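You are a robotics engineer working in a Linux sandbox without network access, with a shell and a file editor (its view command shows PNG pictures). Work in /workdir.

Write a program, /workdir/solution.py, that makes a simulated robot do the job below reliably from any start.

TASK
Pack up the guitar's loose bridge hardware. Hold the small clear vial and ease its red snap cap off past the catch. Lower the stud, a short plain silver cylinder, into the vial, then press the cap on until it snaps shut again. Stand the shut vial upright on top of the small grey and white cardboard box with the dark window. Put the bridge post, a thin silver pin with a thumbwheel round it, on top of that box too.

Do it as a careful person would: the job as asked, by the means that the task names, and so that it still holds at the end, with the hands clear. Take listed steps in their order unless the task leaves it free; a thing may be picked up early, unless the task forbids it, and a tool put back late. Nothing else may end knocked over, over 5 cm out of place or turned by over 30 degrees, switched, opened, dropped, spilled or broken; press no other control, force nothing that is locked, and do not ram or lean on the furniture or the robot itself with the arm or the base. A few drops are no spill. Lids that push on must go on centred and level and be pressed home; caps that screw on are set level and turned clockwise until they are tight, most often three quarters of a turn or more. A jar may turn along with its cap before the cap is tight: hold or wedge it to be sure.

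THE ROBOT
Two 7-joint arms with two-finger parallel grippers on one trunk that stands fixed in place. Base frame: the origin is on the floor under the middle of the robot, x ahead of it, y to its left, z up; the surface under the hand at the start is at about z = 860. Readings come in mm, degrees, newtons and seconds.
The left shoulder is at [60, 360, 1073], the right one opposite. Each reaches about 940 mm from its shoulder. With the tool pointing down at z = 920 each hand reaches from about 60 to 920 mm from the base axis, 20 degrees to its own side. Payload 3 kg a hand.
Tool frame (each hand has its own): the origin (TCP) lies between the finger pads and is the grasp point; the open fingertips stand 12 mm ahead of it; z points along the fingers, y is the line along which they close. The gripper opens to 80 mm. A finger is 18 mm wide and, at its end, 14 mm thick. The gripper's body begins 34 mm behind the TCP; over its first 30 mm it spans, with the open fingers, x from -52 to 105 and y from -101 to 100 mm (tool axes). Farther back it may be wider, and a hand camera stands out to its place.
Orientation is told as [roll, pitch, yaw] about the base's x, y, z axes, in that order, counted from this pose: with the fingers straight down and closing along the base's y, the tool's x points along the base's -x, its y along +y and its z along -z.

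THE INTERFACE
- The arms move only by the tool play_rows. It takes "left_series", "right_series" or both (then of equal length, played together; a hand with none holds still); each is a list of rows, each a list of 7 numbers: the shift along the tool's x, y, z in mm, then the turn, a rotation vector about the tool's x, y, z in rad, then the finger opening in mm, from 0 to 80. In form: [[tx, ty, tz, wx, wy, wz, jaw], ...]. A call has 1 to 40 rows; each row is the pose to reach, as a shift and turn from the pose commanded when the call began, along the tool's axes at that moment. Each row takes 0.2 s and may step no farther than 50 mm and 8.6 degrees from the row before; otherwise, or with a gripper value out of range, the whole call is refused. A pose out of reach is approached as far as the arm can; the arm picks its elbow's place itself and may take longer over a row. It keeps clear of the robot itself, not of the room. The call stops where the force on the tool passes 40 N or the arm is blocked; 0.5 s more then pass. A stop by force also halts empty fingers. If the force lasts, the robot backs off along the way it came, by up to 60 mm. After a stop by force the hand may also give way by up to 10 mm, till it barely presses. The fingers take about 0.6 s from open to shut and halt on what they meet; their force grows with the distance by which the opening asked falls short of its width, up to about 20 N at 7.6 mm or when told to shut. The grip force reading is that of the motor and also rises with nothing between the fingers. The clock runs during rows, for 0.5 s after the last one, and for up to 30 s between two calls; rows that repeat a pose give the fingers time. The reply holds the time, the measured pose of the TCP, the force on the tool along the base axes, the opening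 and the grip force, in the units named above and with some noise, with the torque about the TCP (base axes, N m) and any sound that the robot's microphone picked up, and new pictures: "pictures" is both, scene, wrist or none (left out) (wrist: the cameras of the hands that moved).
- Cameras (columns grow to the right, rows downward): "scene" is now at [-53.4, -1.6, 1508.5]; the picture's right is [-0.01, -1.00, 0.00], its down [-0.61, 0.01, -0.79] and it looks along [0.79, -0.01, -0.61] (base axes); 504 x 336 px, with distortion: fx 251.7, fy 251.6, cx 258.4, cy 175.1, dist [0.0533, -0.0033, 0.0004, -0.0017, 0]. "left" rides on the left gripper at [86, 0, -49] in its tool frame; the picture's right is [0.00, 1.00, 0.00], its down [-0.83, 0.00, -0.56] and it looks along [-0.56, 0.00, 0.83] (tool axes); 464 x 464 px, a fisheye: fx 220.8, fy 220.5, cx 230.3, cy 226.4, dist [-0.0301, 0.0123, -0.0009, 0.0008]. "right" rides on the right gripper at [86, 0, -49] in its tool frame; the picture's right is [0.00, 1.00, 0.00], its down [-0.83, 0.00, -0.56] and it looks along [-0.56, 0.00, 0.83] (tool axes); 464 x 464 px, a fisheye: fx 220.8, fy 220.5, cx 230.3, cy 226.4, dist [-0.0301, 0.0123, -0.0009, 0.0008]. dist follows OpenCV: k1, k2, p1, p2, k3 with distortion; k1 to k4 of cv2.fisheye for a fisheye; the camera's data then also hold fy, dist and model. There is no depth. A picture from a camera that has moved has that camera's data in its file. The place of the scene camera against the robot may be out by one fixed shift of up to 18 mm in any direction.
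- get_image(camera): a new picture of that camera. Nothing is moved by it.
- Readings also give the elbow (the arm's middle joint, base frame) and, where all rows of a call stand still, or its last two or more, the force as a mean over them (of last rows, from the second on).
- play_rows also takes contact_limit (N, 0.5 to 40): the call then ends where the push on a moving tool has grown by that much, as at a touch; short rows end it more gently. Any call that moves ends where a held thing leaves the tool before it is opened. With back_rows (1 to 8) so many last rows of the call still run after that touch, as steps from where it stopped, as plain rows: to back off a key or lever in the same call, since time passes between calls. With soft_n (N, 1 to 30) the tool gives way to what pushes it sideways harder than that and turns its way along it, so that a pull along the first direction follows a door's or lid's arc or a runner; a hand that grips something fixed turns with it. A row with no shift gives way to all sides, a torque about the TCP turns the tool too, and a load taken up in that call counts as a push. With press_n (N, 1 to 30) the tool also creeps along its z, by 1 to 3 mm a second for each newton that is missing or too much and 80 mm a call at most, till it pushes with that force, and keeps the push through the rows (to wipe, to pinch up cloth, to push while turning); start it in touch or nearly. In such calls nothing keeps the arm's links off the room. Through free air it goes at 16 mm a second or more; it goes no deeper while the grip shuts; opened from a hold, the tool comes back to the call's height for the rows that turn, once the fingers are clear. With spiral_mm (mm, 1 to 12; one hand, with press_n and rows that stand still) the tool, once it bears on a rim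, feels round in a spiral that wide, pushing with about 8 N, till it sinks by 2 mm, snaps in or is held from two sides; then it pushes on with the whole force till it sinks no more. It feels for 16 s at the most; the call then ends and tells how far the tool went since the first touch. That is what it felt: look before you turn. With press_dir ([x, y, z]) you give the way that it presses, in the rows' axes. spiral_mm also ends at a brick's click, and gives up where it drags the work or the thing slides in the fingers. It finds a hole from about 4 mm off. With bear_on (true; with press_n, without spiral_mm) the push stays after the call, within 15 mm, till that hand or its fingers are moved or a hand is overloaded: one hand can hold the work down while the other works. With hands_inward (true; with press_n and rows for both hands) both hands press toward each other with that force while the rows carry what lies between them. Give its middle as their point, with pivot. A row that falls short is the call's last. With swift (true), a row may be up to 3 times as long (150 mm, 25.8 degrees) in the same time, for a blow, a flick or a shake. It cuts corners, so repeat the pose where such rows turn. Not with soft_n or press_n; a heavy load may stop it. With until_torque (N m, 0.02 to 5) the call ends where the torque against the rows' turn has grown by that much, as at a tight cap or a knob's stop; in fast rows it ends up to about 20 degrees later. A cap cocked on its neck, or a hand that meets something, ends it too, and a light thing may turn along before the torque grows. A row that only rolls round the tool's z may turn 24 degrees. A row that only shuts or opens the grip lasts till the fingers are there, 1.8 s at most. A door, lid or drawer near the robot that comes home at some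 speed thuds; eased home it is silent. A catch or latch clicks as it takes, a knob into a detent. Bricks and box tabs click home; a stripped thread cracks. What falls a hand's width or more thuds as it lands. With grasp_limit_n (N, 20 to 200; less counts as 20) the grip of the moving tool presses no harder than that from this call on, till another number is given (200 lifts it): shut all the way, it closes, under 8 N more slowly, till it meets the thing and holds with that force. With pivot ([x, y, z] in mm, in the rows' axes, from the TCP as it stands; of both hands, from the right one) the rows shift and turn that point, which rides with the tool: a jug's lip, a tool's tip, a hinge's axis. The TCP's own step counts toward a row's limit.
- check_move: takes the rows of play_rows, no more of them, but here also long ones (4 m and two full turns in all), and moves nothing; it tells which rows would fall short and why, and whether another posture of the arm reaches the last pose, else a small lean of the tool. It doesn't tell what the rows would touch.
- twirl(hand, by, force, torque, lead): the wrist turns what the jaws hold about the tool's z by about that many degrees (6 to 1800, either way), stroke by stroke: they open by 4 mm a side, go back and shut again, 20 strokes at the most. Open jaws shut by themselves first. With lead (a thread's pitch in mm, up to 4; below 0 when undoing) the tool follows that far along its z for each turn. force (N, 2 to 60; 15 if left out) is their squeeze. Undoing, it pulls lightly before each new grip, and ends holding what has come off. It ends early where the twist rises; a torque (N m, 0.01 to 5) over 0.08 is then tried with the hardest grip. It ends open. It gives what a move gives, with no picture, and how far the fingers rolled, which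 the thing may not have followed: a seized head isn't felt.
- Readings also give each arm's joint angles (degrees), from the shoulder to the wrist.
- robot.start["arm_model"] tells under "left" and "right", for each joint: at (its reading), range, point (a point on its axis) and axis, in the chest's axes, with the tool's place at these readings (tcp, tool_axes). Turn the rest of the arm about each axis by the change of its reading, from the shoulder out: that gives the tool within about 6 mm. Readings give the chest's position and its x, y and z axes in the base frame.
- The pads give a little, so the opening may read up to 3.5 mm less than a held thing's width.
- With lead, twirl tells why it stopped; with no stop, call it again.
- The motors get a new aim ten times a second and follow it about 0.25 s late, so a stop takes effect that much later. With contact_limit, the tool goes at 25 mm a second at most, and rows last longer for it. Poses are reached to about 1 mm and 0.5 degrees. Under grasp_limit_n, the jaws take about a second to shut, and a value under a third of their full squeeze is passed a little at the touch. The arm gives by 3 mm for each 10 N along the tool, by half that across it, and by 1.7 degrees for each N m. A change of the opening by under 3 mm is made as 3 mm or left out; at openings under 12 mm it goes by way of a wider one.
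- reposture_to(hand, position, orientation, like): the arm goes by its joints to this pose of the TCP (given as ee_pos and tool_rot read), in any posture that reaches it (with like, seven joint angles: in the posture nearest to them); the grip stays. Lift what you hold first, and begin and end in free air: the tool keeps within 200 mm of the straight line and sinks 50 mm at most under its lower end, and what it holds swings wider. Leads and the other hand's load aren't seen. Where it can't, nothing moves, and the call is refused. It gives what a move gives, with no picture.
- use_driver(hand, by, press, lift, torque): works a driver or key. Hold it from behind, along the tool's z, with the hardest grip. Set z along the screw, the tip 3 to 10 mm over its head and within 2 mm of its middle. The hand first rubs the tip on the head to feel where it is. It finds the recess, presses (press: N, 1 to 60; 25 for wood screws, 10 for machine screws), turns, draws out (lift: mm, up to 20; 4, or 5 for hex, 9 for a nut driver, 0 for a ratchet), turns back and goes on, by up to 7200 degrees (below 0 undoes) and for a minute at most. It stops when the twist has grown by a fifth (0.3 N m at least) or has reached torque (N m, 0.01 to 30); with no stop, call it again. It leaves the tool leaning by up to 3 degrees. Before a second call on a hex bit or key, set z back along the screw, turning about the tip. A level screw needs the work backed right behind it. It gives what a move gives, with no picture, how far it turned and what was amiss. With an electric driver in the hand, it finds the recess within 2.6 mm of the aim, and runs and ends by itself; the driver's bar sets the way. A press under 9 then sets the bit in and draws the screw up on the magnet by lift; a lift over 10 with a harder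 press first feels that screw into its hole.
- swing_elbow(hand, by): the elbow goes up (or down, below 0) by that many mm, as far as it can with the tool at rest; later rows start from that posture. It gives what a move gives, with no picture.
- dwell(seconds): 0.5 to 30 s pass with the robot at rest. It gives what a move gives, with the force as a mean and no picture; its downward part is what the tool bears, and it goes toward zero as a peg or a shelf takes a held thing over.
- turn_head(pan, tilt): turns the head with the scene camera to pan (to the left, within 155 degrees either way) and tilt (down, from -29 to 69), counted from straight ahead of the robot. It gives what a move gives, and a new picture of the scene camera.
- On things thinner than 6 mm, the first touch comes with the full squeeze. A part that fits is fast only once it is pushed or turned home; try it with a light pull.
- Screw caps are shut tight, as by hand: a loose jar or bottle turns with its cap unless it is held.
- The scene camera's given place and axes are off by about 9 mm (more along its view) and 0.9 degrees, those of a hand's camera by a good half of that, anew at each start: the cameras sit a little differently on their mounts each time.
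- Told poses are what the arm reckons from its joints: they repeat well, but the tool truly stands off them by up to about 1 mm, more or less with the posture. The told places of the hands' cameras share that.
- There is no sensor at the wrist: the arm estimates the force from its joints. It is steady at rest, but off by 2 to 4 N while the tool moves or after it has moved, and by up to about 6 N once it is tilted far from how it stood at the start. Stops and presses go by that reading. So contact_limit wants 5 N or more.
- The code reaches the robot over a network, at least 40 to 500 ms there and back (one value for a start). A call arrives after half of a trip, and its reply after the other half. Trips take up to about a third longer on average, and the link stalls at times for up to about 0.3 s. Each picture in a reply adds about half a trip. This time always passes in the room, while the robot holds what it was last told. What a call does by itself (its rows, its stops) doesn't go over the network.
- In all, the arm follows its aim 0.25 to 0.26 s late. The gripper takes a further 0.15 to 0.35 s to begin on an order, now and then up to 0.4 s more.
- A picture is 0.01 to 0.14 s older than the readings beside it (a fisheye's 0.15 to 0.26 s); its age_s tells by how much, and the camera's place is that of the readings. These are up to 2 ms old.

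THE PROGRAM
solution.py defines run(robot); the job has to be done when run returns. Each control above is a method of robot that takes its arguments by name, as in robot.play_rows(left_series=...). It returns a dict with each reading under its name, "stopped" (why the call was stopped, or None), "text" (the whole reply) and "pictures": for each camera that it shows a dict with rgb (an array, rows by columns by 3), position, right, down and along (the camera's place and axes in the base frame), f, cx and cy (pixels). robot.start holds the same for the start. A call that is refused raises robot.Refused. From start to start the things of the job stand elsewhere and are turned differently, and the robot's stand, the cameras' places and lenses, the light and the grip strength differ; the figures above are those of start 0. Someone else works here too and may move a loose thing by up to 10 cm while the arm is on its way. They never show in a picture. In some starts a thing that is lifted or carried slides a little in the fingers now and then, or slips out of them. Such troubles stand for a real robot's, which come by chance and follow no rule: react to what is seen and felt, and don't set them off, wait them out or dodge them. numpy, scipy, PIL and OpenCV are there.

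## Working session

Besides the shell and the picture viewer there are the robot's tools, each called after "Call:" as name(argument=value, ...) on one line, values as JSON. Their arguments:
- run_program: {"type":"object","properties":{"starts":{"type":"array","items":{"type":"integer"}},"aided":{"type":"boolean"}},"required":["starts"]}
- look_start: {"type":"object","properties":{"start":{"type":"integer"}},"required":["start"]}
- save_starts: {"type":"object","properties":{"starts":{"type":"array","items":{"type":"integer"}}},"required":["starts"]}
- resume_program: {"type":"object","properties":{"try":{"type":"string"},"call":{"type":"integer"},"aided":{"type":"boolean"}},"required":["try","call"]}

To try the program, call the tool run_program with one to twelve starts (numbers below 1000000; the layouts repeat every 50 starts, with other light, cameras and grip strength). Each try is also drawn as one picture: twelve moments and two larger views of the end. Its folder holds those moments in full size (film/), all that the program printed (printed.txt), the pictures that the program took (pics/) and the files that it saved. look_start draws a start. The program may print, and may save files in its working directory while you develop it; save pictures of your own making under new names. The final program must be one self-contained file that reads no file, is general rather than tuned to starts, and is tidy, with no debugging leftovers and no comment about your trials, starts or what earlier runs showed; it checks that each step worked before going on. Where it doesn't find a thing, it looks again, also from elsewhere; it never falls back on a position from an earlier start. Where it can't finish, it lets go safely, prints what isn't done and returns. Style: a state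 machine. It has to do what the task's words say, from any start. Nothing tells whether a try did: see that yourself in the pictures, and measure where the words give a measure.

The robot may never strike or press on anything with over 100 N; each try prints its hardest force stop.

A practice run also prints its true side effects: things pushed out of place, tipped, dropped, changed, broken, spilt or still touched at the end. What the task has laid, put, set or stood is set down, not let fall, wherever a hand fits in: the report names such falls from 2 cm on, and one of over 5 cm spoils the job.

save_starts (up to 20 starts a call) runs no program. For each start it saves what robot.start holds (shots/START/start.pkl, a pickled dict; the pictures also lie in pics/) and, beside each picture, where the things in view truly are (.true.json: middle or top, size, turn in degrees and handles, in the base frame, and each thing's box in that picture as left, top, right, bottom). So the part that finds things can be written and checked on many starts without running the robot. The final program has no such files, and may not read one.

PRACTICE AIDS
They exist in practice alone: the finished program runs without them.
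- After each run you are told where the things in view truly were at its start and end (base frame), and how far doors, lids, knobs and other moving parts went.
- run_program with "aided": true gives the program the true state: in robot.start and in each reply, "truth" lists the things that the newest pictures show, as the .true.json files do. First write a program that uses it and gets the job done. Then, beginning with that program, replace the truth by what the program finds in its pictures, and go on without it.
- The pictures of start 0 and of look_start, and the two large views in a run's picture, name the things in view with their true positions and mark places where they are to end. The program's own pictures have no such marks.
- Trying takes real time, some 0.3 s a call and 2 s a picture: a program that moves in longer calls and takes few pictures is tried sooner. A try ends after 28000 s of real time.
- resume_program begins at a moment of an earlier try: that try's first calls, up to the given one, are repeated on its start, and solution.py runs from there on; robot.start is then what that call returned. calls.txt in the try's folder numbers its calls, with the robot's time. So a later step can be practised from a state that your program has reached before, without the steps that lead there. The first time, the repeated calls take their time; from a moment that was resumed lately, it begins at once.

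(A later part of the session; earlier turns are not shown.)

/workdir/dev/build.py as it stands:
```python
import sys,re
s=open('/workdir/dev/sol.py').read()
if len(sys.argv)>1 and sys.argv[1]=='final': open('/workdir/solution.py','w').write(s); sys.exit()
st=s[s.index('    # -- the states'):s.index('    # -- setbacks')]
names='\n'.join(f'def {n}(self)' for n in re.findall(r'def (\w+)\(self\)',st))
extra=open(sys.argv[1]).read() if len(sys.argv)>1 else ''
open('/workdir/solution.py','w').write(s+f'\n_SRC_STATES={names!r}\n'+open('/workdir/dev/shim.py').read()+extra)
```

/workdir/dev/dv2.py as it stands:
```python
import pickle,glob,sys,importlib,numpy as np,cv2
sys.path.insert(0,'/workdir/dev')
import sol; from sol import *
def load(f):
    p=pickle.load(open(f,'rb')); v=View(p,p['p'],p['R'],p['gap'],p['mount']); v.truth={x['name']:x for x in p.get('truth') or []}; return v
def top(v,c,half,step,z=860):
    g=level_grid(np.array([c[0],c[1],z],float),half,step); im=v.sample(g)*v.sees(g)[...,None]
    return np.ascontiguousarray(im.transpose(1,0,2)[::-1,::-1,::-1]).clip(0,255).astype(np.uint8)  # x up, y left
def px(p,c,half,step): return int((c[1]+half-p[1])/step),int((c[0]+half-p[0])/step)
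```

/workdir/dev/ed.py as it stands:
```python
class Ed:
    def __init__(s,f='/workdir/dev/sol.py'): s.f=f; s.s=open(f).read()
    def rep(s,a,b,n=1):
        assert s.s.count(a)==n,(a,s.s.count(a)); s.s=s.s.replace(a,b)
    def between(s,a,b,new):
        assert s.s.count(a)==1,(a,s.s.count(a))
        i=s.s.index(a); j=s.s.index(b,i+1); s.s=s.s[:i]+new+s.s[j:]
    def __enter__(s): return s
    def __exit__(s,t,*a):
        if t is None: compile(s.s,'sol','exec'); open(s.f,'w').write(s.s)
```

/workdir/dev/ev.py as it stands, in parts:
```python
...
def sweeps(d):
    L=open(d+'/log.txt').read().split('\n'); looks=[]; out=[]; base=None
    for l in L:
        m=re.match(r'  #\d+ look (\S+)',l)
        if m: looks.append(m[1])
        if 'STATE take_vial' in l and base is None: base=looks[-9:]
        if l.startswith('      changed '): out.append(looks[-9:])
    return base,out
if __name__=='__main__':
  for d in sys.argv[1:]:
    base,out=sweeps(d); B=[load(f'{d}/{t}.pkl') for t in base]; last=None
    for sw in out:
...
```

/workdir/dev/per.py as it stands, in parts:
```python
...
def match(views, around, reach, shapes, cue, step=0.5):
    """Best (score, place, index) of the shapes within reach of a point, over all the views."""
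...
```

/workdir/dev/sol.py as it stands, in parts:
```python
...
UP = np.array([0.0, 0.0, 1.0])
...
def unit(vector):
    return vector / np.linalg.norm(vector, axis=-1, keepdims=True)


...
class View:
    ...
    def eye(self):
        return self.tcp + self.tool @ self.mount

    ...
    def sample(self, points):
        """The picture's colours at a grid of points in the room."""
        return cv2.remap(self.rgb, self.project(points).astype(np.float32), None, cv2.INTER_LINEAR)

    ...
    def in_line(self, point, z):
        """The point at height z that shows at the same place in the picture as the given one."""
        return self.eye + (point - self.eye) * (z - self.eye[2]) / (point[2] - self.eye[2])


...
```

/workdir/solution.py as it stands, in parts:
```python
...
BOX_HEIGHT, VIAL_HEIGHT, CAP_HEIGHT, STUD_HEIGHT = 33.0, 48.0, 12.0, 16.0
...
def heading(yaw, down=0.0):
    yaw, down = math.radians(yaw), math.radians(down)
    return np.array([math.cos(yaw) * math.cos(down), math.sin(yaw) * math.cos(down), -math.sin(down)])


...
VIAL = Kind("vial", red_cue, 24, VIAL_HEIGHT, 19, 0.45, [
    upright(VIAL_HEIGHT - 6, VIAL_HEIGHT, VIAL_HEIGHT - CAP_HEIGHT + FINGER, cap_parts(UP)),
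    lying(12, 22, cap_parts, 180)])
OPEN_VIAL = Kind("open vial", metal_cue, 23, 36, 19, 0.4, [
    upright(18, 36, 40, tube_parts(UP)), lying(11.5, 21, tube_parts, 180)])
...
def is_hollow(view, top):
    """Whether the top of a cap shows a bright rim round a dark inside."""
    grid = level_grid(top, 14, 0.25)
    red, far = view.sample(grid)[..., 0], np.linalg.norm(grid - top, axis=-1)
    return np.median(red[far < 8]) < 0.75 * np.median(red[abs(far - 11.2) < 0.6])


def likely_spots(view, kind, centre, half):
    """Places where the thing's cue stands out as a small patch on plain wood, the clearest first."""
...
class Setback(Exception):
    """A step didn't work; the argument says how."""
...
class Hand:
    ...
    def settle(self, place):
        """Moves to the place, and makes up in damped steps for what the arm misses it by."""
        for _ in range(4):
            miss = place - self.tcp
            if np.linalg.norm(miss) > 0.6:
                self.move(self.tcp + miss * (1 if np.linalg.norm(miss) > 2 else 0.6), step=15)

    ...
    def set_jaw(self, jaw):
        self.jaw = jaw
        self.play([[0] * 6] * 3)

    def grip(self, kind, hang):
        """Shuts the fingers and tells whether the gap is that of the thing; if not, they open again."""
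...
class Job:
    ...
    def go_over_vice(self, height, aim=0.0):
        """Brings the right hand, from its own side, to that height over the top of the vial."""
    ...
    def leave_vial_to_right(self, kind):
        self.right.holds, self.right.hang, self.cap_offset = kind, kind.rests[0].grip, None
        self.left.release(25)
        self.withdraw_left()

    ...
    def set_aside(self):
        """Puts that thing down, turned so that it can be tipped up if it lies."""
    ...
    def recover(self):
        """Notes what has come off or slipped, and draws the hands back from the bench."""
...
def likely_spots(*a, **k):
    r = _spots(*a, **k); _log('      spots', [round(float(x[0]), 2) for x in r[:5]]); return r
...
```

View /workdir/runs/020_start5/film.png

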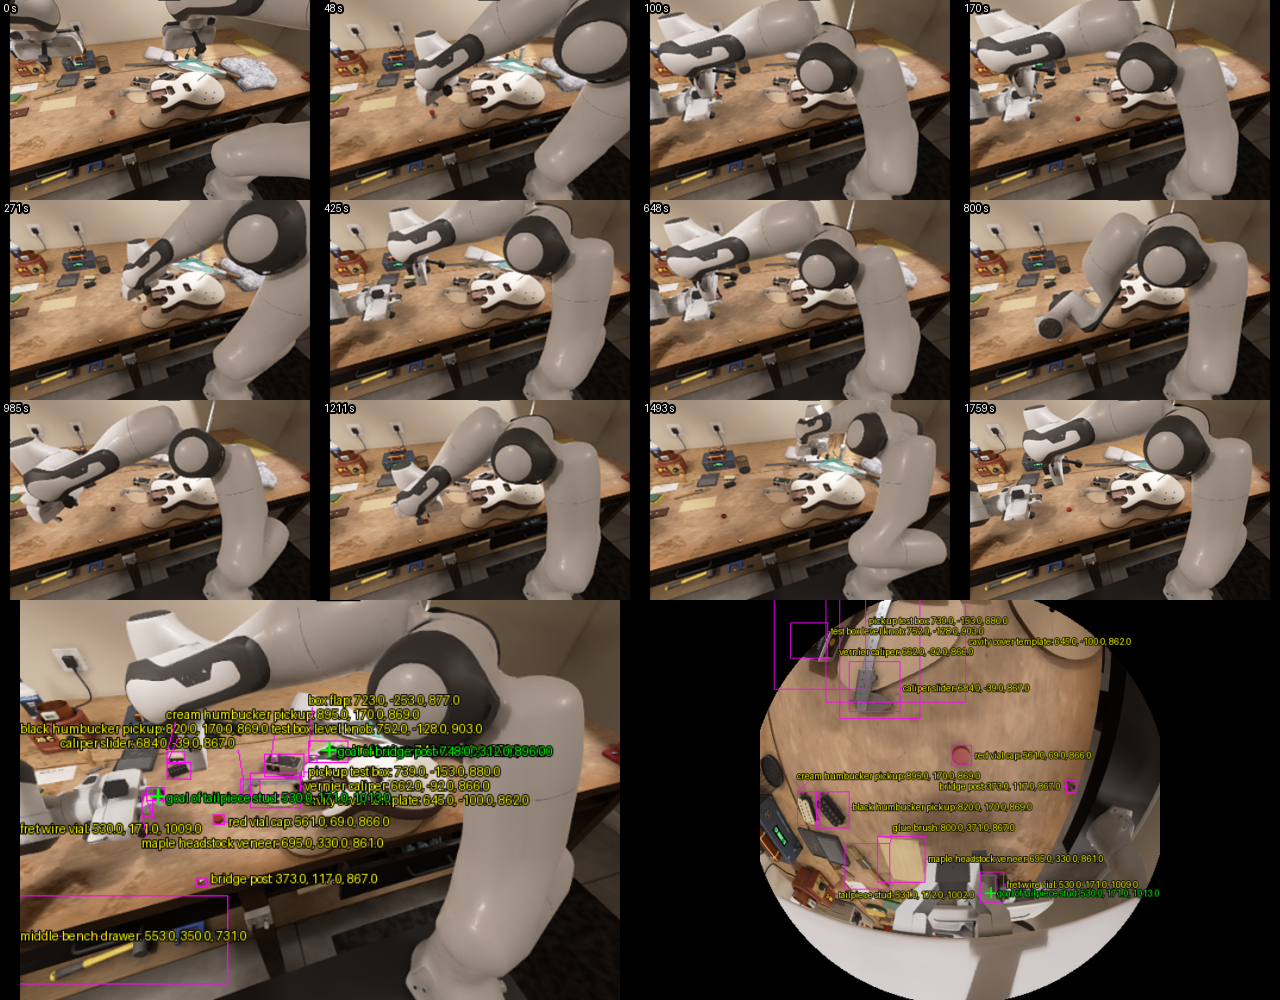

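```bash
cd /workdir/dev; awk '/#138 look/{p=1} p' ../runs/020_start5/log.txt | grep -vE "spots|look [0-9]+_take_cap|gap (79|80)\.|STATE recover" | sed -E 's/ +/ /g; s/J7 [-0-9.]+//; s/the force on the tool changed.*/touch/; s/ t[0-9]+ r / /' | cut -c1-130 | head -150
```

```text
 ident cap upright [ 511.7 -118.6 866. ] 0.68 
 is_alone False
 ident cap upright [ 511.2 -118.9 858. ] 0.55 
 ident cap upright [ 511.7 -118.7 862. ] 0.62 
 ident cap upright [ 511.7 -118.6 866. ] 0.68 
 ident cap upright [ 512.3 -118.4 870. ] 0.71 
 ident cap upturned [ 512.8 -118.3 874. ] 0.72 
 ident cap upturned [ 513.3 -118.1 878. ] 0.68 
STATE bring_round
 #139 n3 [ 512.1 -118.4 956.9] [ -0.4 -0.3 -155.1] F [ 0.7 -0.7 2.9] gap 42.8  
 #140 n10 [ 512.2 -117.6 911.8] [ -0.4 -0.2 -155.1] F [ 1.2 -1.7 2.4] gap 42.8  cl 
 #141 n2 [ 511.7 -118.7 911.8] [ 0.3 -0.2 -155.1] F [ 1.3 -1.6 2.3] gap 42.8  
 #142 n6 [ 512.1 -118.7 886.1] [ 0.3 -0.2 -155.1] F [ 0.6 -0.4 1.3] gap 42.8  cl 
 #143 n16 [ 512.3 -118.7 872.5] [ 0.1 -0.1 -155. ] F [-1.2 -1.5 4.5] gap 42.5  cl 
 #144 n1 [ 512.3 -118.7 872.6] [ 0.3 -0.2 -155.1] F [ 0.3 -0.4 0.4] gap 42.8  
 straddle cap upturned UNSURE [204.9 0. 0. 43. ] True [ 512.3 -118.7 872.6]
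 #145 n3 [ 512.2 -118.6 872.7] [ 0.3 -0.2 -155. ] F [ 0.7 -0.1 -0.6] gap 23.5  
STATE set_aside
 #146 n7 [ 511.9 -118.9 949.6] [ -0.4 -0.2 -155.1] F [0.6 1.2 0. ] gap 23.5  
 #147 n16 [425.4 64.8 949.6] [ 0.3 -0.2 -155. ] F [ 0.3 -0.6 1.3] gap 23.5  
 #148 look 37_set_aside right 
 free_spot [480. 90. 860.]
 #149 n6 [480.2 89.6 949.6] [ 0. -0.2 -155.1] F [ 1.1 -0.6 1.5] gap 0.0  stopped in row 6 (right hand): the held thing left the to
SETBACK the cap slipped out of the right hand
 #151 n3 [480. 89.7 949.6] [ 0. 0. -155.1] F [ 1. -0.6 1.2] gap 20.0  
 #152 n1 [479.6 89.5 958.2] [ 0. 0. -155.1] F [ 0.3 -0.4 0.1] gap 20.0  
STATE take_cap
 changed [(0.57, [464, 84, 868]), (0.15, [526, 122, 943])]
 ident cap upright [464.7 84.4 866. ] 0.72 
 is_alone True
 #173 n3 [465.4 84.5 957.3] [ 0.1 -0.2 -155.1] F [0.9 0.3 1.3] gap 43.0  
 #174 n10 [464.8 84.5 911. ] [ 0.1 -0.1 -155.1] F [-0.9 -0.3 0.6] gap 43.0  cl 
 ident cap upturned [463.2 82.4 866. ] 0.76 
 #176 n2 [463.4 82.8 910.8] [ 0.1 -0.1 -155.1] F [-0.7 -0.2 1.2] gap 43.0  
 #177 n7 [462.8 82.4 878.8] [ 0.1 -0.1 -155.1] F [0.3 0.3 2.1] gap 43.0  cl 
 #178 n4 [463.3 82.2 875.4] [ 0.1 -0.1 -155.1] F [-0.1 0. 2.4] gap 43.0  cl 
 straddle cap upright sure [204.9 0. 0. 43. ] True [463.3 82.2 875.4]
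 #179 n3 [463. 82.7 875.3] [ -0.2 -0.4 -155. ] F [-0.2 0.1 1.8] gap 23.2  
STATE shut_vial
 #180 n7 [463.2 82. 950.2] [ 0.2 0. -155. ] F [0.3 1. 0.4] gap 23.2  
 #181 n18 [491.9 72.6 949.4] [ -0.2 -0.1 173.8] F [0.4 0.1 1.5] gap 0.0  stopped in row 5 (right hand): the held thing left the to
SETBACK the cap slipped out of the right hand
 #183 n3 [492. 72.6 949.4] [ -0.2 -0.1 173.8] F [0.5 0.3 1.5] gap 20.0  
 #184 n1 [491.8 72.6 958.3] [ -0.2 -0.1 173.8] F [ 1.3 -0.1 0.2] gap 20.0  
STATE take_cap
 changed [(0.54, [482, 72, 868]), (0.15, [536, 114, 943])]
 ident cap upright [481.7 71.4 866. ] 0.68 
 is_alone True
 #205 n3 [482.2 71.2 957.4] [ -0.2 -0.2 -154.8] F [ 0.6 -0.1 1.2] gap 43.0  
 #206 n10 [482.4 71.3 910.3] [ -0.2 -0.2 -154.9] F [1.2 0.1 2. ] gap 43.0  cl 
 ident cap upturned [480.7 69.9 866. ] 0.76 
 #208 n2 [480.8 69.4 910.5] [ -0.2 -0.1 -154.9] F [1.3 0.4 2.3] gap 43.0  
 #209 n7 [480.2 69.9 879. ] [ -0.2 -0.2 -154.9] F [ 2.4 -0.9 1.4] gap 43.0  cl 
 #210 n4 [480.8 70.1 875.2] [ -0.2 -0.1 -154.9] F [ 1.8 -0.2 0.2] gap 43.0  cl 
 straddle cap upright sure [205.1 0. 0. 43. ] True [480.8 70.1 875.2]
 #211 n3 [480.7 70. 875.2] [ -0.2 -0.2 -154.9] F [ 1.7 -0.3 0.2] gap 23.0  
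STATE shut_vial
 #212 n7 [479.9 69.8 950. ] [ 0.4 0. -154.8] F [-0.3 1. 0.7] gap 23.0  
 #213 n18 [ 570.5 45.3 1053.4] [ 0.1 -0.1 90.3] F [0.1 0.2 0.3] gap 22.8  
 #214 t425 l n25 [ 530.4 170.3 1005.6] [151.4 -89.8 118.6] F [-2. -0.4 -4.4] gap 23.0  
 #215 n11 [ 530. 170.6 1054.2] [ 0.1 -0.1 90.4] F [ 0.6 -0.4 1.9] gap 22.8  
 #216 n6 [ 530.1 170.6 1048. ] [ 0.2 -0.1 90.3] F [ 0.1 -0.5 2.4] gap 22.5  
 #217 n2 [ 529.8 170.2 1046.1] [ 0.2 -0.1 90.3] F [-0.4 -0.2 3.3] gap 22.5  
 #218 n2 [ 529.9 170.6 1044.1] [ 0.2 -0.1 90.3] F [ 0.1 -0.2 2.7] gap 22.5  
 #219 n2 [ 529.8 170.7 1042.8] [ 0.1 -0.2 90.3] F [-0.5 0. 3.2] gap 22.5  
 #220 n2 [ 530.3 170.9 1042.2] [ 0.1 -0.2 90.3] F [-0.6 0. 5.7] gap 22.5  
 #221 n2 [ 530.5 171.3 1041.3] [ 0. -0.3 90.3] F [-1.3 -0.3 9.1] gap 22.5  
 #222 n2 [ 530.5 171. 1041. ] [ 0. -0.3 90.4] F [-0.6 0.3 10.5] gap 22.5  
 #223 n2 [ 530.6 171. 1040.7] [-0.1 -0.4 90.4] F [-0.9 0.1 13.3] gap 22.5  
 #224 n2 [ 530.8 171.1 1040.4] [-0.1 -0.4 90.4] F [-1.1 0.4 15.1] gap 22.5  
 #225 n2 [ 530.9 171.2 1040.1] [-0.2 -0.5 90.4] F [-1. 0.8 18.1] gap 22.5  
 #226 n2 [ 531.1 171.5 1039.8] [-0.2 -0.5 90.4] F [-1.1 0.5 20.2] gap 22.5  
 #227 n2 [ 531.2 171.8 1039.1] [-0.3 -0.5 90.3] F [-0.4 0. 23.1] gap 22.5  
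 #228 n2 [ 531.2 171.8 1038.5] [-0.3 -0.6 90.4] F [-0.1 0.6 26.8] gap 22.5  
 #229 n6 [ 530.9 171.5 1041.2] [-0.1 -0.4 90.4] F [ 0.3 1.3 11.4] gap 22.5  
 #230 n1 [ 530.9 170.3 1049.7] [ 0.2 -0.1 90.3] F [-0.1 0.9 2.4] gap 22.5  
SETBACK the cap missed the vial
STATE shut_vial
 #231 n2 [ 529.4 172.6 1055.9] [-0.4 0. 90.8] F [0.3 0.7 2.7] gap 22.5  
 #232 n2 [ 529.9 173.5 1054.4] [ 0.1 -0.2 90.8] F [-0.3 0.1 2.4] gap 22.5  
 #233 n2 [ 529.7 172.5 1054.9] [ 0.1 -0.2 90.8] F [0. 0.8 2.1] gap 22.5  
 #234 n6 [ 529.8 172.6 1048.9] [ 0.1 -0.2 90.8] F [-0.3 0.9 2. ] gap 22.5  
 #235 n2 [ 529.7 172.6 1046.7] [ 0.1 -0.2 90.8] F [-0.2 1.3 1.9] gap 22.5  
 #236 n2 [ 529.7 172.6 1044.6] [ 0.1 -0.2 90.8] F [0.2 0.7 2. ] gap 22.5  
 #237 n2 [ 529.9 172.6 1043.4] [ 0.1 -0.2 90.8] F [-0.1 0.6 1.8] gap 22.5  
 #238 n2 [ 529.8 172.9 1042. ] [ 0.1 -0.2 90.8] F [0. 0.6 4.4] gap 22.5  
 #239 n2 [ 529.9 173.5 1041.3] [ 0. -0.2 90.8] F [-0.2 0.1 7.8] gap 22.5  
 #240 n2 [ 529.9 173.4 1041. ] [ 0. -0.3 90.8] F [-0.3 0.2 9.4] gap 22.5  
 #241 n2 [ 530.4 173.3 1040.7] [-0.1 -0.4 90.8] F [-0.6 0.5 12.1] gap 22.5  
 #242 n2 [ 530.6 173.4 1040.1] [-0.1 -0.4 90.8] F [-1. 0.5 14.4] gap 22.5  
 #243 n2 [ 530.9 173.5 1039.9] [-0.2 -0.5 90.8] F [-1. 0.1 16.2] gap 22.5  
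 #244 n2 [ 531.2 173.9 1039.4] [-0.2 -0.5 90.8] F [-1.7 -0.4 19.8] gap 22.5  
 #245 n2 [ 531.2 174.3 1039.2] [-0.3 -0.6 90.8] F [-0.5 -0.8 21.1] gap 22.5  
 #246 n2 [ 530.9 174.2 1038.6] [-0.4 -0.7 90.8] F [ 0.4 -0.2 23.7] gap 22.5  
 #247 n2 [ 531.1 174.4 1038.3] [-0.4 -0.8 90.8] F [ 0.1 -0.1 25.3] gap 22.5  
 #248 n6 [ 530.8 173.7 1040.5] [-0.2 -0.6 90.8] F [ 1.5 1.1 12.3] gap 22.5  
 #249 n1 [ 531. 173. 1048.2] [ 0.1 -0.2 90.8] F [ 1. -0.1 -0.4] gap 22.5  
SETBACK the cap missed the vial
STATE shut_vial
 #250 n2 [ 529.4 167.9 1055.1] [ 0.1 -0.2 90.8] F [1.7 1. 1. ] gap 22.5  
 #251 n2 [ 529.4 167.9 1055. ] [ 0.1 -0.2 90.8] F [1.7 0.9 1. ] gap 22.5  
 #252 n2 [ 530.3 167.5 1055.2] [-0.3 0. 90.8] F [0.3 0.3 0.6] gap 22.5  
 #253 n6 [ 530.2 167.4 1049. ] [-0.3 0. 90.8] F [-0.3 0. 0.9] gap 22.5  
 #254 n2 [ 530.4 167.5 1046.9] [-0.3 0. 90.8] F [0.7 0. 0.8] gap 22.5  
 #255 n2 [ 530.3 167.3 1044.7] [-0.3 0. 90.8] F [0.2 0.2 0.2] gap 22.5  
 #256 n2 [ 530.4 167.4 1042.4] [-0.3 0. 90.8] F [ 0.1 -0.5 0.5] gap 22.5  
 #257 n2 [ 530.5 167.5 1041.9] [-0.3 0. 90.8] F [-0.1 -0.5 2.2] gap 22.5  
 #258 n2 [ 530.7 167.8 1041.3] [-0.4 -0.1 90.8] F [ 0. -0.7 5.4] gap 22.5  
 #259 n2 [ 530.9 168.2 1041. ] [-0.4 -0.1 90.8] F [-0.3 -0.7 7.5] gap 22.5  
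 #260 n2 [ 530.9 167.9 1040.5] [-0.5 -0.2 90.8] F [-0.4 0. 10.8] gap 22.5  
 #261 n2 [ 531. 167.7 1040. ] [-0.6 -0.3 90.8] F [-0.9 0.7 13.7] gap 22.5  
 #262 n2 [ 530.7 168.4 1039.6] [-0.6 -0.3 90.8] F [-0.6 0. 15.5] gap 22.5  
 #263 n2 [ 531.1 168.5 1039.1] [-0.6 -0.4 90.8] F [-1.8 0.1 18.8] gap 22.5  
 #264 n2 [ 531.4 168.7 1039. ] [-0.7 -0.4 90.8] F [-2.4 -0.5 20.6] gap 22.5  
 #265 n2 [ 531.3 169. 1038.5] [-0.8 -0.4 90.8] F [-1.6 -1.5 23.3] gap 22.5  
 #266 n2 [ 531.3 169.3 1037.8] [-0.8 -0.5 90.8] F [-1.7 -1.4 26. ] gap 22.5  
 #267 n6 [ 530.8 168.1 1040.5] [-0.6 -0.3 90.8] F [ 0.9 0.8 12.8] gap 22.5  
 #268 n1 [ 530.6 167.4 1048.3] [-0.3 0. 90.8] F [ 0. -0.4 1.1] gap 22.5  
SETBACK the cap missed the vial
STATE set_aside
 #269 n2 [ 530.8 167.7 1062.3] [ 0.1 -0.2 90.8] F [-1.5 0.2 2.3] gap 22.5  
 #270 n11 [ 569.2 45.3 1060.6] [ 0.1 -0.2 90.8] F [-1.3 -1.4 1.6] gap 22.5  
 #271 t517 l n25 [ 530.2 500. 1005.9] [153.3 -89.8 116.7] F [-4.1 0.2 -3.2] gap 23.0  
 #272 n9 [569.8 45.6 949.6] [-0.2 -0.1 90.8] F [ 0. -0.1 2.1] gap 22.5  
 #273 n14 [420. 90.1 950.7] [ -0.1 -0.4 179.5] F [-0.5 -0.7 0.8] gap 22.5  
 #274 look 60_set_aside right 
 free_spot [480. 90. 860.]
 #275 n6 [480.2 90.6 950.1] [ -0.1 -0.4 -180. ] F [-0.7 -0.3 2.6] gap 22.5  
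 #276 n13 [479.2 90.3 886.5] [ -0.1 -0.4 180. ] F [ 1.5 -2.2 3. ] gap 22.5  cl 
 #277 n20 [480. 90.6 874.9] [ -0.1 -0.4 -180. ] F [1.3 0.1 2.8] gap 22.5  cl stopped in row 17 (right hand): touch
 #278 n1 [480. 90.5 877.1] [ -0.1 -0.4 -180. ] F [ 1.9 -0.2 2.6] gap 22.5  
 #279 n3 [480.1 90.4 877.1] [ -0.1 -0.4 -179.5] F [ 2.3 -0.2 2.6] gap 34.5  
 #280 n2 [479.9 90.9 907. ] [ -0.2 -0.4 -179.5] F [0.9 1.6 0.2] gap 34.5  
STATE take_cap
 #281 n3 [480. 90.6 957.4] [ 0.2 -0.4 180. ] F [ 1.7 -0.7 1.2] gap 34.5  
 #282 n3 [409.7 90. 957.6] [ -0.1 0.2 179.9] F [ 0.9 -1. 0.9] gap 34.5  
 ident cap upright [482. 91.5 866. ] 0.71 
 #284 n3 [482.6 90.9 958.4] [ 0.1 -0.2 179.8] F [-0.1 -0.2 2. ] gap 42.5  
 #285 n10 [482.3 91.9 909.6] [ 0.1 -0.2 179.8] F [ 0.3 -0.4 2.1] gap 42.5  cl 
 ident cap upturned [480. 90.5 866. ] 0.76 
 #287 n2 [480.5 90.4 909.8] [ 0. -0.2 179.9] F [ 0.6 -0.8 1.6] gap 42.5  
 #288 n7 [479.9 90.6 879.2] [ 0. -0.2 179.9] F [-0.1 0.9 0.7] gap 42.5  cl 
 #289 n5 [479.8 90.7 875. ] [ 0.1 -0.2 179.9] F [1.3 1.6 0.1] gap 42.5  cl 
 straddle cap upright sure [179.9 0. 0. 43. ] True [479.8 90.7 875. ]
 #290 n3 [479.8 90.7 875. ] [ 0. -0.2 179.9] F [1.2 1.6 0.2] gap 22.5  
STATE shut_vial
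 #291 n7 [479.9 90.7 949.8] [ 0.1 -0.2 179.9] F [-0.7 -0.1 2.1] gap 22.5  
 #292 n14 [570. 45.2 950.6] [-0.2 -0.2 90.2] F [-1. 0.1 1.2] gap 22.5  
 #293 n9 [ 570.5 44.7 1053.5] [ 0.1 -0.3 89.9] F [ 1.1 -0.6 2. ] gap 22.5  
 #294 t572 l n25 [ 530.3 169.9 1005.4] [151.6 -89.8 118.5] F [-2.9 -0.6 -2.5] gap 23.0  
```

```bash
cd /workdir/dev; grep -B1 -E "ident cap" ../runs/020_start5/log.txt | grep -vE "^--|spots|changed" | sed -E 's/ +/ /g' | awk '/look/{l=$3} /ident/{print l,$0}' | head -3; cat > caps.py <<'E'
from dv2 import *
import re
def capviews(d):
    last=None
    for l in open(d+'/log.txt'):
        m=re.match(r'  #\d+ look (\S+)',l)
        if m: last=m[1]
        m=re.match(r'      ident cap (\w+) \[(.*?)\] ([\d.]+)',l)
        if m and last and float(m[3])>0.5:
            p=np.array(list(map(float,m[2].split())))
            if abs(p[2]-866)<1: yield last,m[1],p; last=None
if __name__=='__main__':
    ims=[]
    for d,n in (('../runs/020_start5',24),('../runs/018_start17',8),('../runs/018_start18',8)):
        for t,r,p in list(capviews(d))[:n]:
            v=load(f'{d}/{t}.pkl'); im=top(v,p,22,0.25,872); cv2.putText(im,f'{t[:3]} {r} {math.degrees(math.acos(unit(v.eye-p)[2])):.0f}',(2,12),0,0.45,(255,255,0),1); ims.append(im)
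    while len(ims)%8: ims.append(ims[0]*0)
    cv2.imwrite('m.png',np.vstack([np.hstack(ims[i:i+8]) for i in range(0,len(ims),8)]))
E
python3 caps.py
```

```text
  ident cap upright [482. 30. 866.] 0.78 
26_take_cap  ident cap upright [481.5 31. 866. ] 0.75 
36_take_cap  ident cap upright [ 511.7 -118.6 866. ] 0.68 
```

View /workdir/dev/m.png

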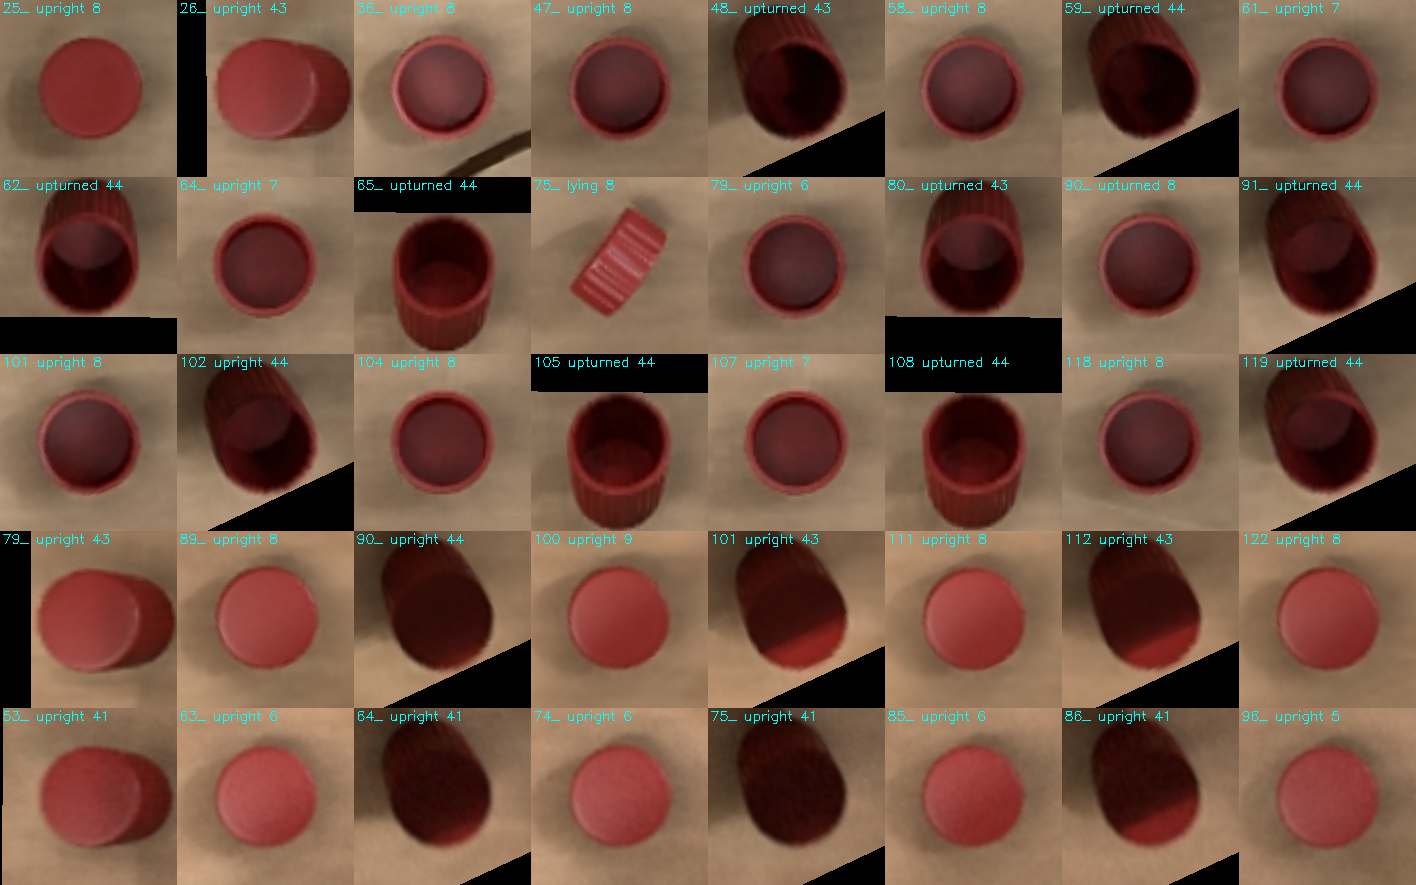

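```bash
cd /workdir/dev; cat > hol.py <<'E'
from dv2 import *
from caps import capviews
import re
def feats(v,top):
    r=np.arange(0,12.6,0.25); a=np.radians(np.arange(0,360,10))
    g=top+r[None,:,None]*np.stack([np.cos(a),np.sin(a),0*a],-1)[:,None,:]
    rgb=v.sample(g); red=np.log(rgb[...,0]+10)
    groove=red[:,(r>=8)&(r<=10.5)].min(1); rim=red[:,(r>=10.5)&(r<=12)].max(1)
    ex=np.log(np.maximum(rgb[...,0]-rgb[...,1],0)+10)
    return np.median(rim-groove), np.median(red[:,(r>=10.5)&(r<=11.5)].mean(1)-red[:,(r>=8)&(r<=9.5)].mean(1)), np.median(ex[:,(r>=10)&(r<=11.5)].max(1)-ex[:,r<8].mean(1))
rows=[]
for d in sorted(glob.glob('../runs/01[3-9]_start*')+glob.glob('../runs/02*_start*')):
    if not glob.glob(d+'/log.txt'): continue
    for t,r,p in capviews(d):
        v=load(f'{d}/{t}.pkl'); ang=math.degrees(math.acos(unit(v.eye-p)[2]))
        if ang<25: rows.append(('UP' if d.endswith('020_start5') and t[:2]!='25' and r!='lying' else r[:3],feats(v,p+6*UP),feats(v,v.in_line(p,870)+6*UP)[0]))
    last=None
    for l in open(d+'/log.txt'):
        m=re.match(r'  #\d+ look (\S+)',l)
        if m: last=m[1]
        m=re.match(r'      ident vial upright \[(.*?)\] ([\d.]+)',l)
        if m and last and float(m[2])>0.6:
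            v=load(f'{d}/{last}.pkl'); p=np.array(list(map(float,m[1].split()))); last=None
            if unit(v.eye-p)[2]>0.93 and v.eye[2]-p[2]<150: rows.append(('vial',feats(v,p+6*UP),0))
for k in ('UP','upr','vial'):
    a=np.array([r[1] for r in rows if r[0]==k]); print(k,len(a),'min',a.min(0).round(2),'med',np.median(a,0).round(2),'max',a.max(0).round(2), np.round([r[2] for r in rows if r[0]==k][:12],2))
E
python3 hol.py; awk '/look 75_/{p=1} /look 80_/{p=0} p' ../runs/020_start5/log.txt | grep -vE "spots|gap (79|80)\.|STATE recover" | sed -E 's/ +/ /g; s/J7 [-0-9.]+//; s/the force on the tool changed.*/touch/; s/ t[0-9]+ r / /' | cut -c1-130
```

```text
UP 13 min [0.5  0.17 0.27] med [0.54 0.2  0.34] max [0.64 0.27 0.43] [0.53 0.56 0.52 0.62 0.54 0.59 0.59 0.56 0.52 0.54 0.64 0.69]
upr 10 min [ 0.   -0.03 -0.02] med [ 0.01 -0.01  0.  ] max [ 0.01 -0.01  0.02] [0.   0.02 0.01 0.   0.   0.   0.01 0.   0.   0.01]
vial 69 min [ 0.   -0.04 -0.03] med [ 0.01 -0.01 -0.  ] max [0.05 0.02 0.08] [0 0 0 0 0 0 0 0 0 0 0 0]
 #396 look 75_take_cap right 
 ident cap lying [463.5 69.2 872. ] 0.70 
 ident cap lying [459.2 69.9 854. ] 0.61 
 ident cap lying [460.2 69.6 858. ] 0.63 
 ident cap lying [461.2 69.3 862. ] 0.65 
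 ident cap lying [462.7 68.9 866. ] 0.66 
 ident cap lying [463.3 69.1 870. ] 0.69 
 ident cap lying [463.8 69.2 874. ] 0.70 
STATE bring_round
 #397 n5 [463.9 68.9 957.8] [ -0.1 0. -129.8] F [0.2 2.3 1.8] gap 43.0  
 #398 n10 [463.6 69.1 911.9] [ -0.1 0. -129.9] F [0.5 0.6 3.8] gap 43.0  cl 
 #399 n6 [464.2 68.9 885.5] [ -0.1 0.1 -129.9] F [0.7 0.3 2.2] gap 43.0  cl 
 #400 n15 [463.8 69.4 872.3] [ -0.1 0.1 -129.9] F [-0.5 1.1 3. ] gap 43.0  cl stopped in row 15 (right hand): touch
 #401 n1 [463.7 69.3 874.1] [ -0.1 0.1 -129.9] F [-0.5 1. 2.4] gap 43.0  
 straddle cap lying UNSURE [230. 0. 0. 43.] True [463.7 69.3 874.1]
 #402 n3 [463.7 69.3 874.1] [ -0.1 0.1 -129.9] F [-0.6 1. 2.5] gap 23.5  
STATE set_aside
 #403 n7 [463.7 68.9 950. ] [ 0. -0.4 -130. ] F [0.7 1. 0.4] gap 23.5  
 #404 n9 [419.5 89.7 950. ] [ -0.1 0.1 -179.5] F [1. 0.8 1.6] gap 23.5  
 #405 look 76_set_aside right 
 free_spot [480. 90. 860.]
 #406 n6 [480.3 90.3 949.9] [ -0.1 0.1 -179.9] F [0.3 1.6 1.9] gap 23.5  
 #407 n13 [480.3 90.2 887.5] [ -0.1 0.2 -179.9] F [1.6 0.9 1.3] gap 23.5  cl 
 #408 n21 [480.3 90.2 872.7] [ -0.1 0.1 -179.9] F [0.2 0.8 1.3] gap 23.5  cl stopped in row 17 (right hand): touch
 #409 n1 [480.5 89.7 874. ] [ -0.1 0.1 -179.9] F [0.6 0.8 1.3] gap 23.5  
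 #410 n3 [480.5 89.8 874.1] [ -0.1 0.1 -179.9] F [0.7 0.9 1.4] gap 35.5  
 #411 n2 [480.5 89.9 904.7] [ -0.1 0.1 -179.9] F [ 1.2 -0.7 1.4] gap 35.5  
STATE take_cap
 #412 n3 [480.4 89.8 957.8] [ -0.1 0.2 -179.9] F [-0.3 0.7 2. ] gap 35.5  
 #413 n3 [410. 90.5 957.9] [ 0.2 -0.1 -179.9] F [ 0.5 -0.7 0.8] gap 35.5  
 #414 look 77_take_cap right 
 ident cap lying [479.9 90.4 872. ] 0.65 
STATE tip_up
 #415 n9 [479.5 90.1 958.3] [ 0.1 50.3 180. ] F [-0.2 0.1 1.2] gap 43.5  
 #416 n10 [479.9 90.4 909.5] [ 0.1 50.3 -180. ] F [0.4 1.1 2.2] gap 43.5  cl 
 #417 look 78_tip_up right 
 ident cap lying [477.4 89.4 872. ] 0.65 
 #418 n2 [477.1 89.1 909.6] [ 0.1 50.3 -180. ] F [0.1 0.7 2. ] gap 43.5  
 #419 n5 [477.7 89.3 884.9] [ 0.1 50.3 180. ] F [0.5 0.7 1.6] gap 43.5  cl 
 #420 n15 [477. 89.2 875. ] [ 0.1 50.3 180. ] F [0.1 0.3 1.5] gap 43.2  cl stopped in row 14 (right hand): touch
 #421 n1 [477.2 89.3 876.2] [ 0.1 50.3 -180. ] F [0. 1.4 1.3] gap 43.5  
 straddle cap lying sure [180. 50. 0. 43.] True [477.2 89.3 876.2]
 #422 n3 [477.3 89.3 876.1] [ 0.1 50.3 180. ] F [0. 1.5 1.2] gap 23.5  
 #423 n3 [477. 89.3 911.2] [ 0.1 50.2 180. ] F [0.2 1.4 0.8] gap 23.5  
 #424 n14 [477.2 89.1 911.2] [ 0. -35.2 -180. ] F [ 1.5 -1.5 2.3] gap 23.5  
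 #425 n4 [477.4 89. 893.3] [ 0. -35.1 -180. ] F [ 2.5 -0.4 2.9] gap 23.5  cl 
 #426 n23 [477.2 88.8 875.3] [ 0. -35.1 -180. ] F [ 2.5 -1.3 3.1] gap 23.5  cl stopped in row 22 (right hand): touch
 #427 n1 [477.1 89.1 876.8] [ 0. -35.1 -180. ] F [ 2. -1.2 2.5] gap 23.5  
 #428 n3 [477.1 89.1 876.7] [ 0. -35.1 -180. ] F [ 2. -1.2 2.5] gap 35.5  
 #429 n3 [477.1 89. 912.1] [ 0. -35. -180.] F [ 1.1 -0.6 1.3] gap 35.5  
STATE take_cap
 #430 n3 [477.1 89. 957.6] [ 0. -35.1 -180. ] F [2.1 1.4 2. ] gap 35.5  
 #431 n7 [407.5 89.4 958.6] [ -0.3 -0.4 179.8] F [ 0.1 -0.6 3.2] gap 35.5  
 #432 look 79_take_cap right 
 ident cap upright [483.3 91.5 866. ] 0.70 
 #433 n3 [483.7 91.5 958.3] [ 0.2 0.3 179.8] F [-0.6 0.4 2.4] gap 42.5  
 #434 n10 [483.3 91.9 909.3] [ 0.2 0.3 179.8] F [0.7 0.2 2.2] gap 42.5  cl 
```

```bash
cd /workdir/dev; awk '/STATE take_post/{p=1} /STATE put_post/{p=0} p' ../runs/020_start4/log.txt | sed -E 's/ +/ /g; s/J7 [-0-9.]+//; s/the force on the tool changed.*/touch/; s/ t[0-9]+ r / /' | cut -c1-130
```

```text
STATE take_post
 #132 n15 [ 440.1 -599.9 1077. ] [ 0.4 -0.1 0. ] F [-0.5 2.1 0.6] gap 34.3  
 #133 t204 l n5 [ 610.1 289.7 1097. ] [ 0.1 0. -0.2] F [2.4 0.1 0.7] gap 47.5  
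 #134 look 28_take_post left 
 spots [0.56, 0.31, 0.28, 0.26, 0.26]
 ident post lying [537.5 115. 867.9] 0.41 
 ident post lying [518.2 541.2 867.9] 0.31 
 ident post lying [794. 241. 867.9] 0.34 
 ident post upright [658.4 29.7 861.8] 0.31 
 ident post lying [647.8 520.8 867.9] 0.28 
 #135 t207 l n10 [ 439.9 600.3 1079.7] [-0.2 -0.1 0.1] F [ 0.6 -0.4 -0.5] gap 47.5  
 #136 n20 [607.6 114.3 957.7] [-0.1 0. -0.1] F [-1. 0.8 1.2] gap 34.3  
 #137 look 29_take_post right 
 spots [0.59, 0.16]
 ident post lying [540. 116.2 867.9] 0.51 
 ident post lying [644.5 14.8 867.9] 0.24 
 #138 n10 [575.2 56. 957.8] [ 0. -0.1 -60. ] F [-0.1 1.8 0.5] gap 34.3  
 #139 look 30_take_post right 
 ident post lying [539. 117.8 867.9] 0.52 
 #140 n6 [538.9 117.7 958. ] [ 0. -0.2 -59.9] F [-0.2 -0.4 1.1] gap 34.3  
 #141 n16 [539.2 118.1 879. ] [ 0. -0.1 -59.9] F [1.4 0.1 3.6] gap 34.3  cl 
 #142 n4 [539.1 118.1 875. ] [ 0. -0.1 -59.9] F [-0.5 -0.4 2.3] gap 34.3  cl 
 straddle post lying sure [-60. 0. 0. 34.] True [539.1 118.1 875. ]
 #143 n3 [539.1 118.1 875.1] [ 0. -0.1 -59.9] F [-0.5 -0.5 2.5] gap 0.0  
 #144 n3 [539.1 118.1 875.1] [ 0. -0.1 -59.9] F [-0.5 -0.4 2.3] gap 34.0  
SETBACK the fingers didn't get round the post
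STATE recover
 #145 n6 [539. 117.7 957.7] [ 0. -0.1 -59.9] F [-0.3 0.4 -0.5] gap 34.0  
STATE take_post
 #146 n3 [575.9 55. 958.6] [ 0.1 0.1 -59.8] F [-0.4 1.1 0.2] gap 34.0  
 #147 look 31_take_post right 
 spots [0.23, 0.16]
 ident post lying [598.8 0.5 867.9] 0.20 
 ident post upright [584.5 107.1 861.8] 0.09 
 #148 n36 [ 748.5 -360.3 1009.2] [ -0.1 -0.3 179.8] F [ 0.1 0.2 -1.1] gap 79.9  
 #149 look 32_take_post right 
 #150 n5 [ 737. -227.9 1009.9] [ 0.2 0.3 -169.1] F [0.3 0.5 1.1] gap 79.9  
 #151 look 33_take_post right 
 #152 n5 [ 698.8 -101.3 1010. ] [ 0. -0.3 -158. ] F [ 0.8 -0.5 1.5] gap 79.9  
 #153 look 34_take_post right 
 #154 n5 [ 638.7 15.4 1010.6] [ 0.2 0.2 -147.1] F [0.5 0.6 0. ] gap 79.9  
 #155 look 35_take_post right 
 #156 n5 [ 556.3 119.3 1009.7] [ -0.3 -0.1 -135.9] F [ 1.3 -0.5 1.4] gap 79.9  
 #157 look 36_take_post right 
 #158 n5 [ 454.9 204.9 1009.6] [ 0.1 0.1 -124.8] F [ 1.6 -0.7 1.5] gap 79.9  
 #159 look 37_take_post right 
 #160 n5 [ 364.2 73.8 1009.5] [ 0.1 0.2 -124.9] F [0.1 2.2 0.7] gap 79.9  
 #161 look 38_take_post right 
 #162 n5 [ 466.3 -19.9 1010.1] [ 0. -0.2 -140.1] F [-0.2 1.1 -0.7] gap 79.9  
 #163 look 39_take_post right 
 #164 n5 [ 540.3 -136.3 1010.1] [ -0.3 0. -155.1] F [-0.3 -0.2 0.6] gap 79.9  
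 #165 look 40_take_post right 
 changed [(0.5, [772, -300, 893]), (0.41, [444, 146, 868]), (0.3, [754, -356, 868]), (0.17, [462, 192, 933])]
 #166 n9 [379.6 117.2 956.2] [ 0.4 0.2 -155. ] F [ 0.2 0.5 -0.7] gap 79.9  
 #167 look 41_take_post right 
 ident post lying [443. 145.5 867.9] 0.46 
 is_alone True
 #168 n2 [377.6 121.5 958.6] [ -0.2 0. -160. ] F [ 1.8 1.2 -0.3] gap 33.8  
 #169 look 42_take_post right 
 ident post lying [443. 144.5 867.9] 0.43 
 #170 n6 [443.4 143.5 958.4] [ 0.3 -0.1 -160. ] F [-1.6 -0.1 0.2] gap 33.8  
 #171 n2 [442.6 144.6 958.5] [ -0.2 0.1 -160. ] F [-0.3 0. 0.7] gap 33.8  
 #172 n16 [442.9 144.5 878.9] [ -0.2 0. -160. ] F [-0.8 -0.1 1.6] gap 33.8  cl 
 #173 n4 [442.9 144.6 875.3] [ -0.2 0.1 -160. ] F [ 0.4 -1.1 2.4] gap 33.8  cl 
 straddle post lying sure [200. 0. 0. 34.] True [442.9 144.6 875.3]
 #174 n3 [442.8 144.5 875.4] [ -0.2 0.1 -160. ] F [ 0.4 -1.1 2.6] gap 14.0  
```

```bash
cd /workdir/dev; python3 - <<'E'
from ed import Ed
with Ed() as e:
    e.between('''def is_hollow(view, top):''','''def likely_spots(''','''def is_hollow(view, top):
    """Whether a cap, seen from above, shows a bright rim with a dark groove inside it."""
    radii = np.arange(8, 12.1, 0.25)
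    spokes = np.array([top + np.outer(radii, heading(yaw)) for yaw in range(0, 360, 10)])
    red = view.sample(spokes)[..., 0] + 10
    return np.median(red[:, radii >= 10.5].max(1) / red[:, radii <= 10.5].min(1)) > 1.25


''')
    e.rep("VISITS = 25 ","VISITS = 40 ")
    e.between('''    def give_up(self):''','''        steps = {"open the vial"''','''    def empty_hands(self):
        for hand in (self.right, self.left):
            if hand.holds and (hand is self.right or self.cap_offset is None):
                self.carrier = hand
                self.set_aside()
        if self.cap_offset is not None:
            kind = OPEN_VIAL if self.opened else VIAL
            self.go_over_vice(20)
            self.right.set_jaw(45)
            self.right.settle(self.cap_top + (kind.rests[0].grip - VIAL_HEIGHT) * UP)
            if not self.right.grip(kind, 0):
                raise Setback(f"the fingers didn't get round the {kind.name}")
            self.leave_vial_to_right(kind)
            self.empty_hands()

    def give_up(self):
        """Puts down what the hands hold, and tells what is left to do."""
        for _ in range(4):
            try:
                self.recover()
                self.empty_hands()
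                break
            except Setback as setback:
                print(f"give_up: {setback}")
''')
E
python3 build.py; python3 -c "import ast;ast.parse(open('/workdir/solution.py').read())"
```

```text
(no output)
```

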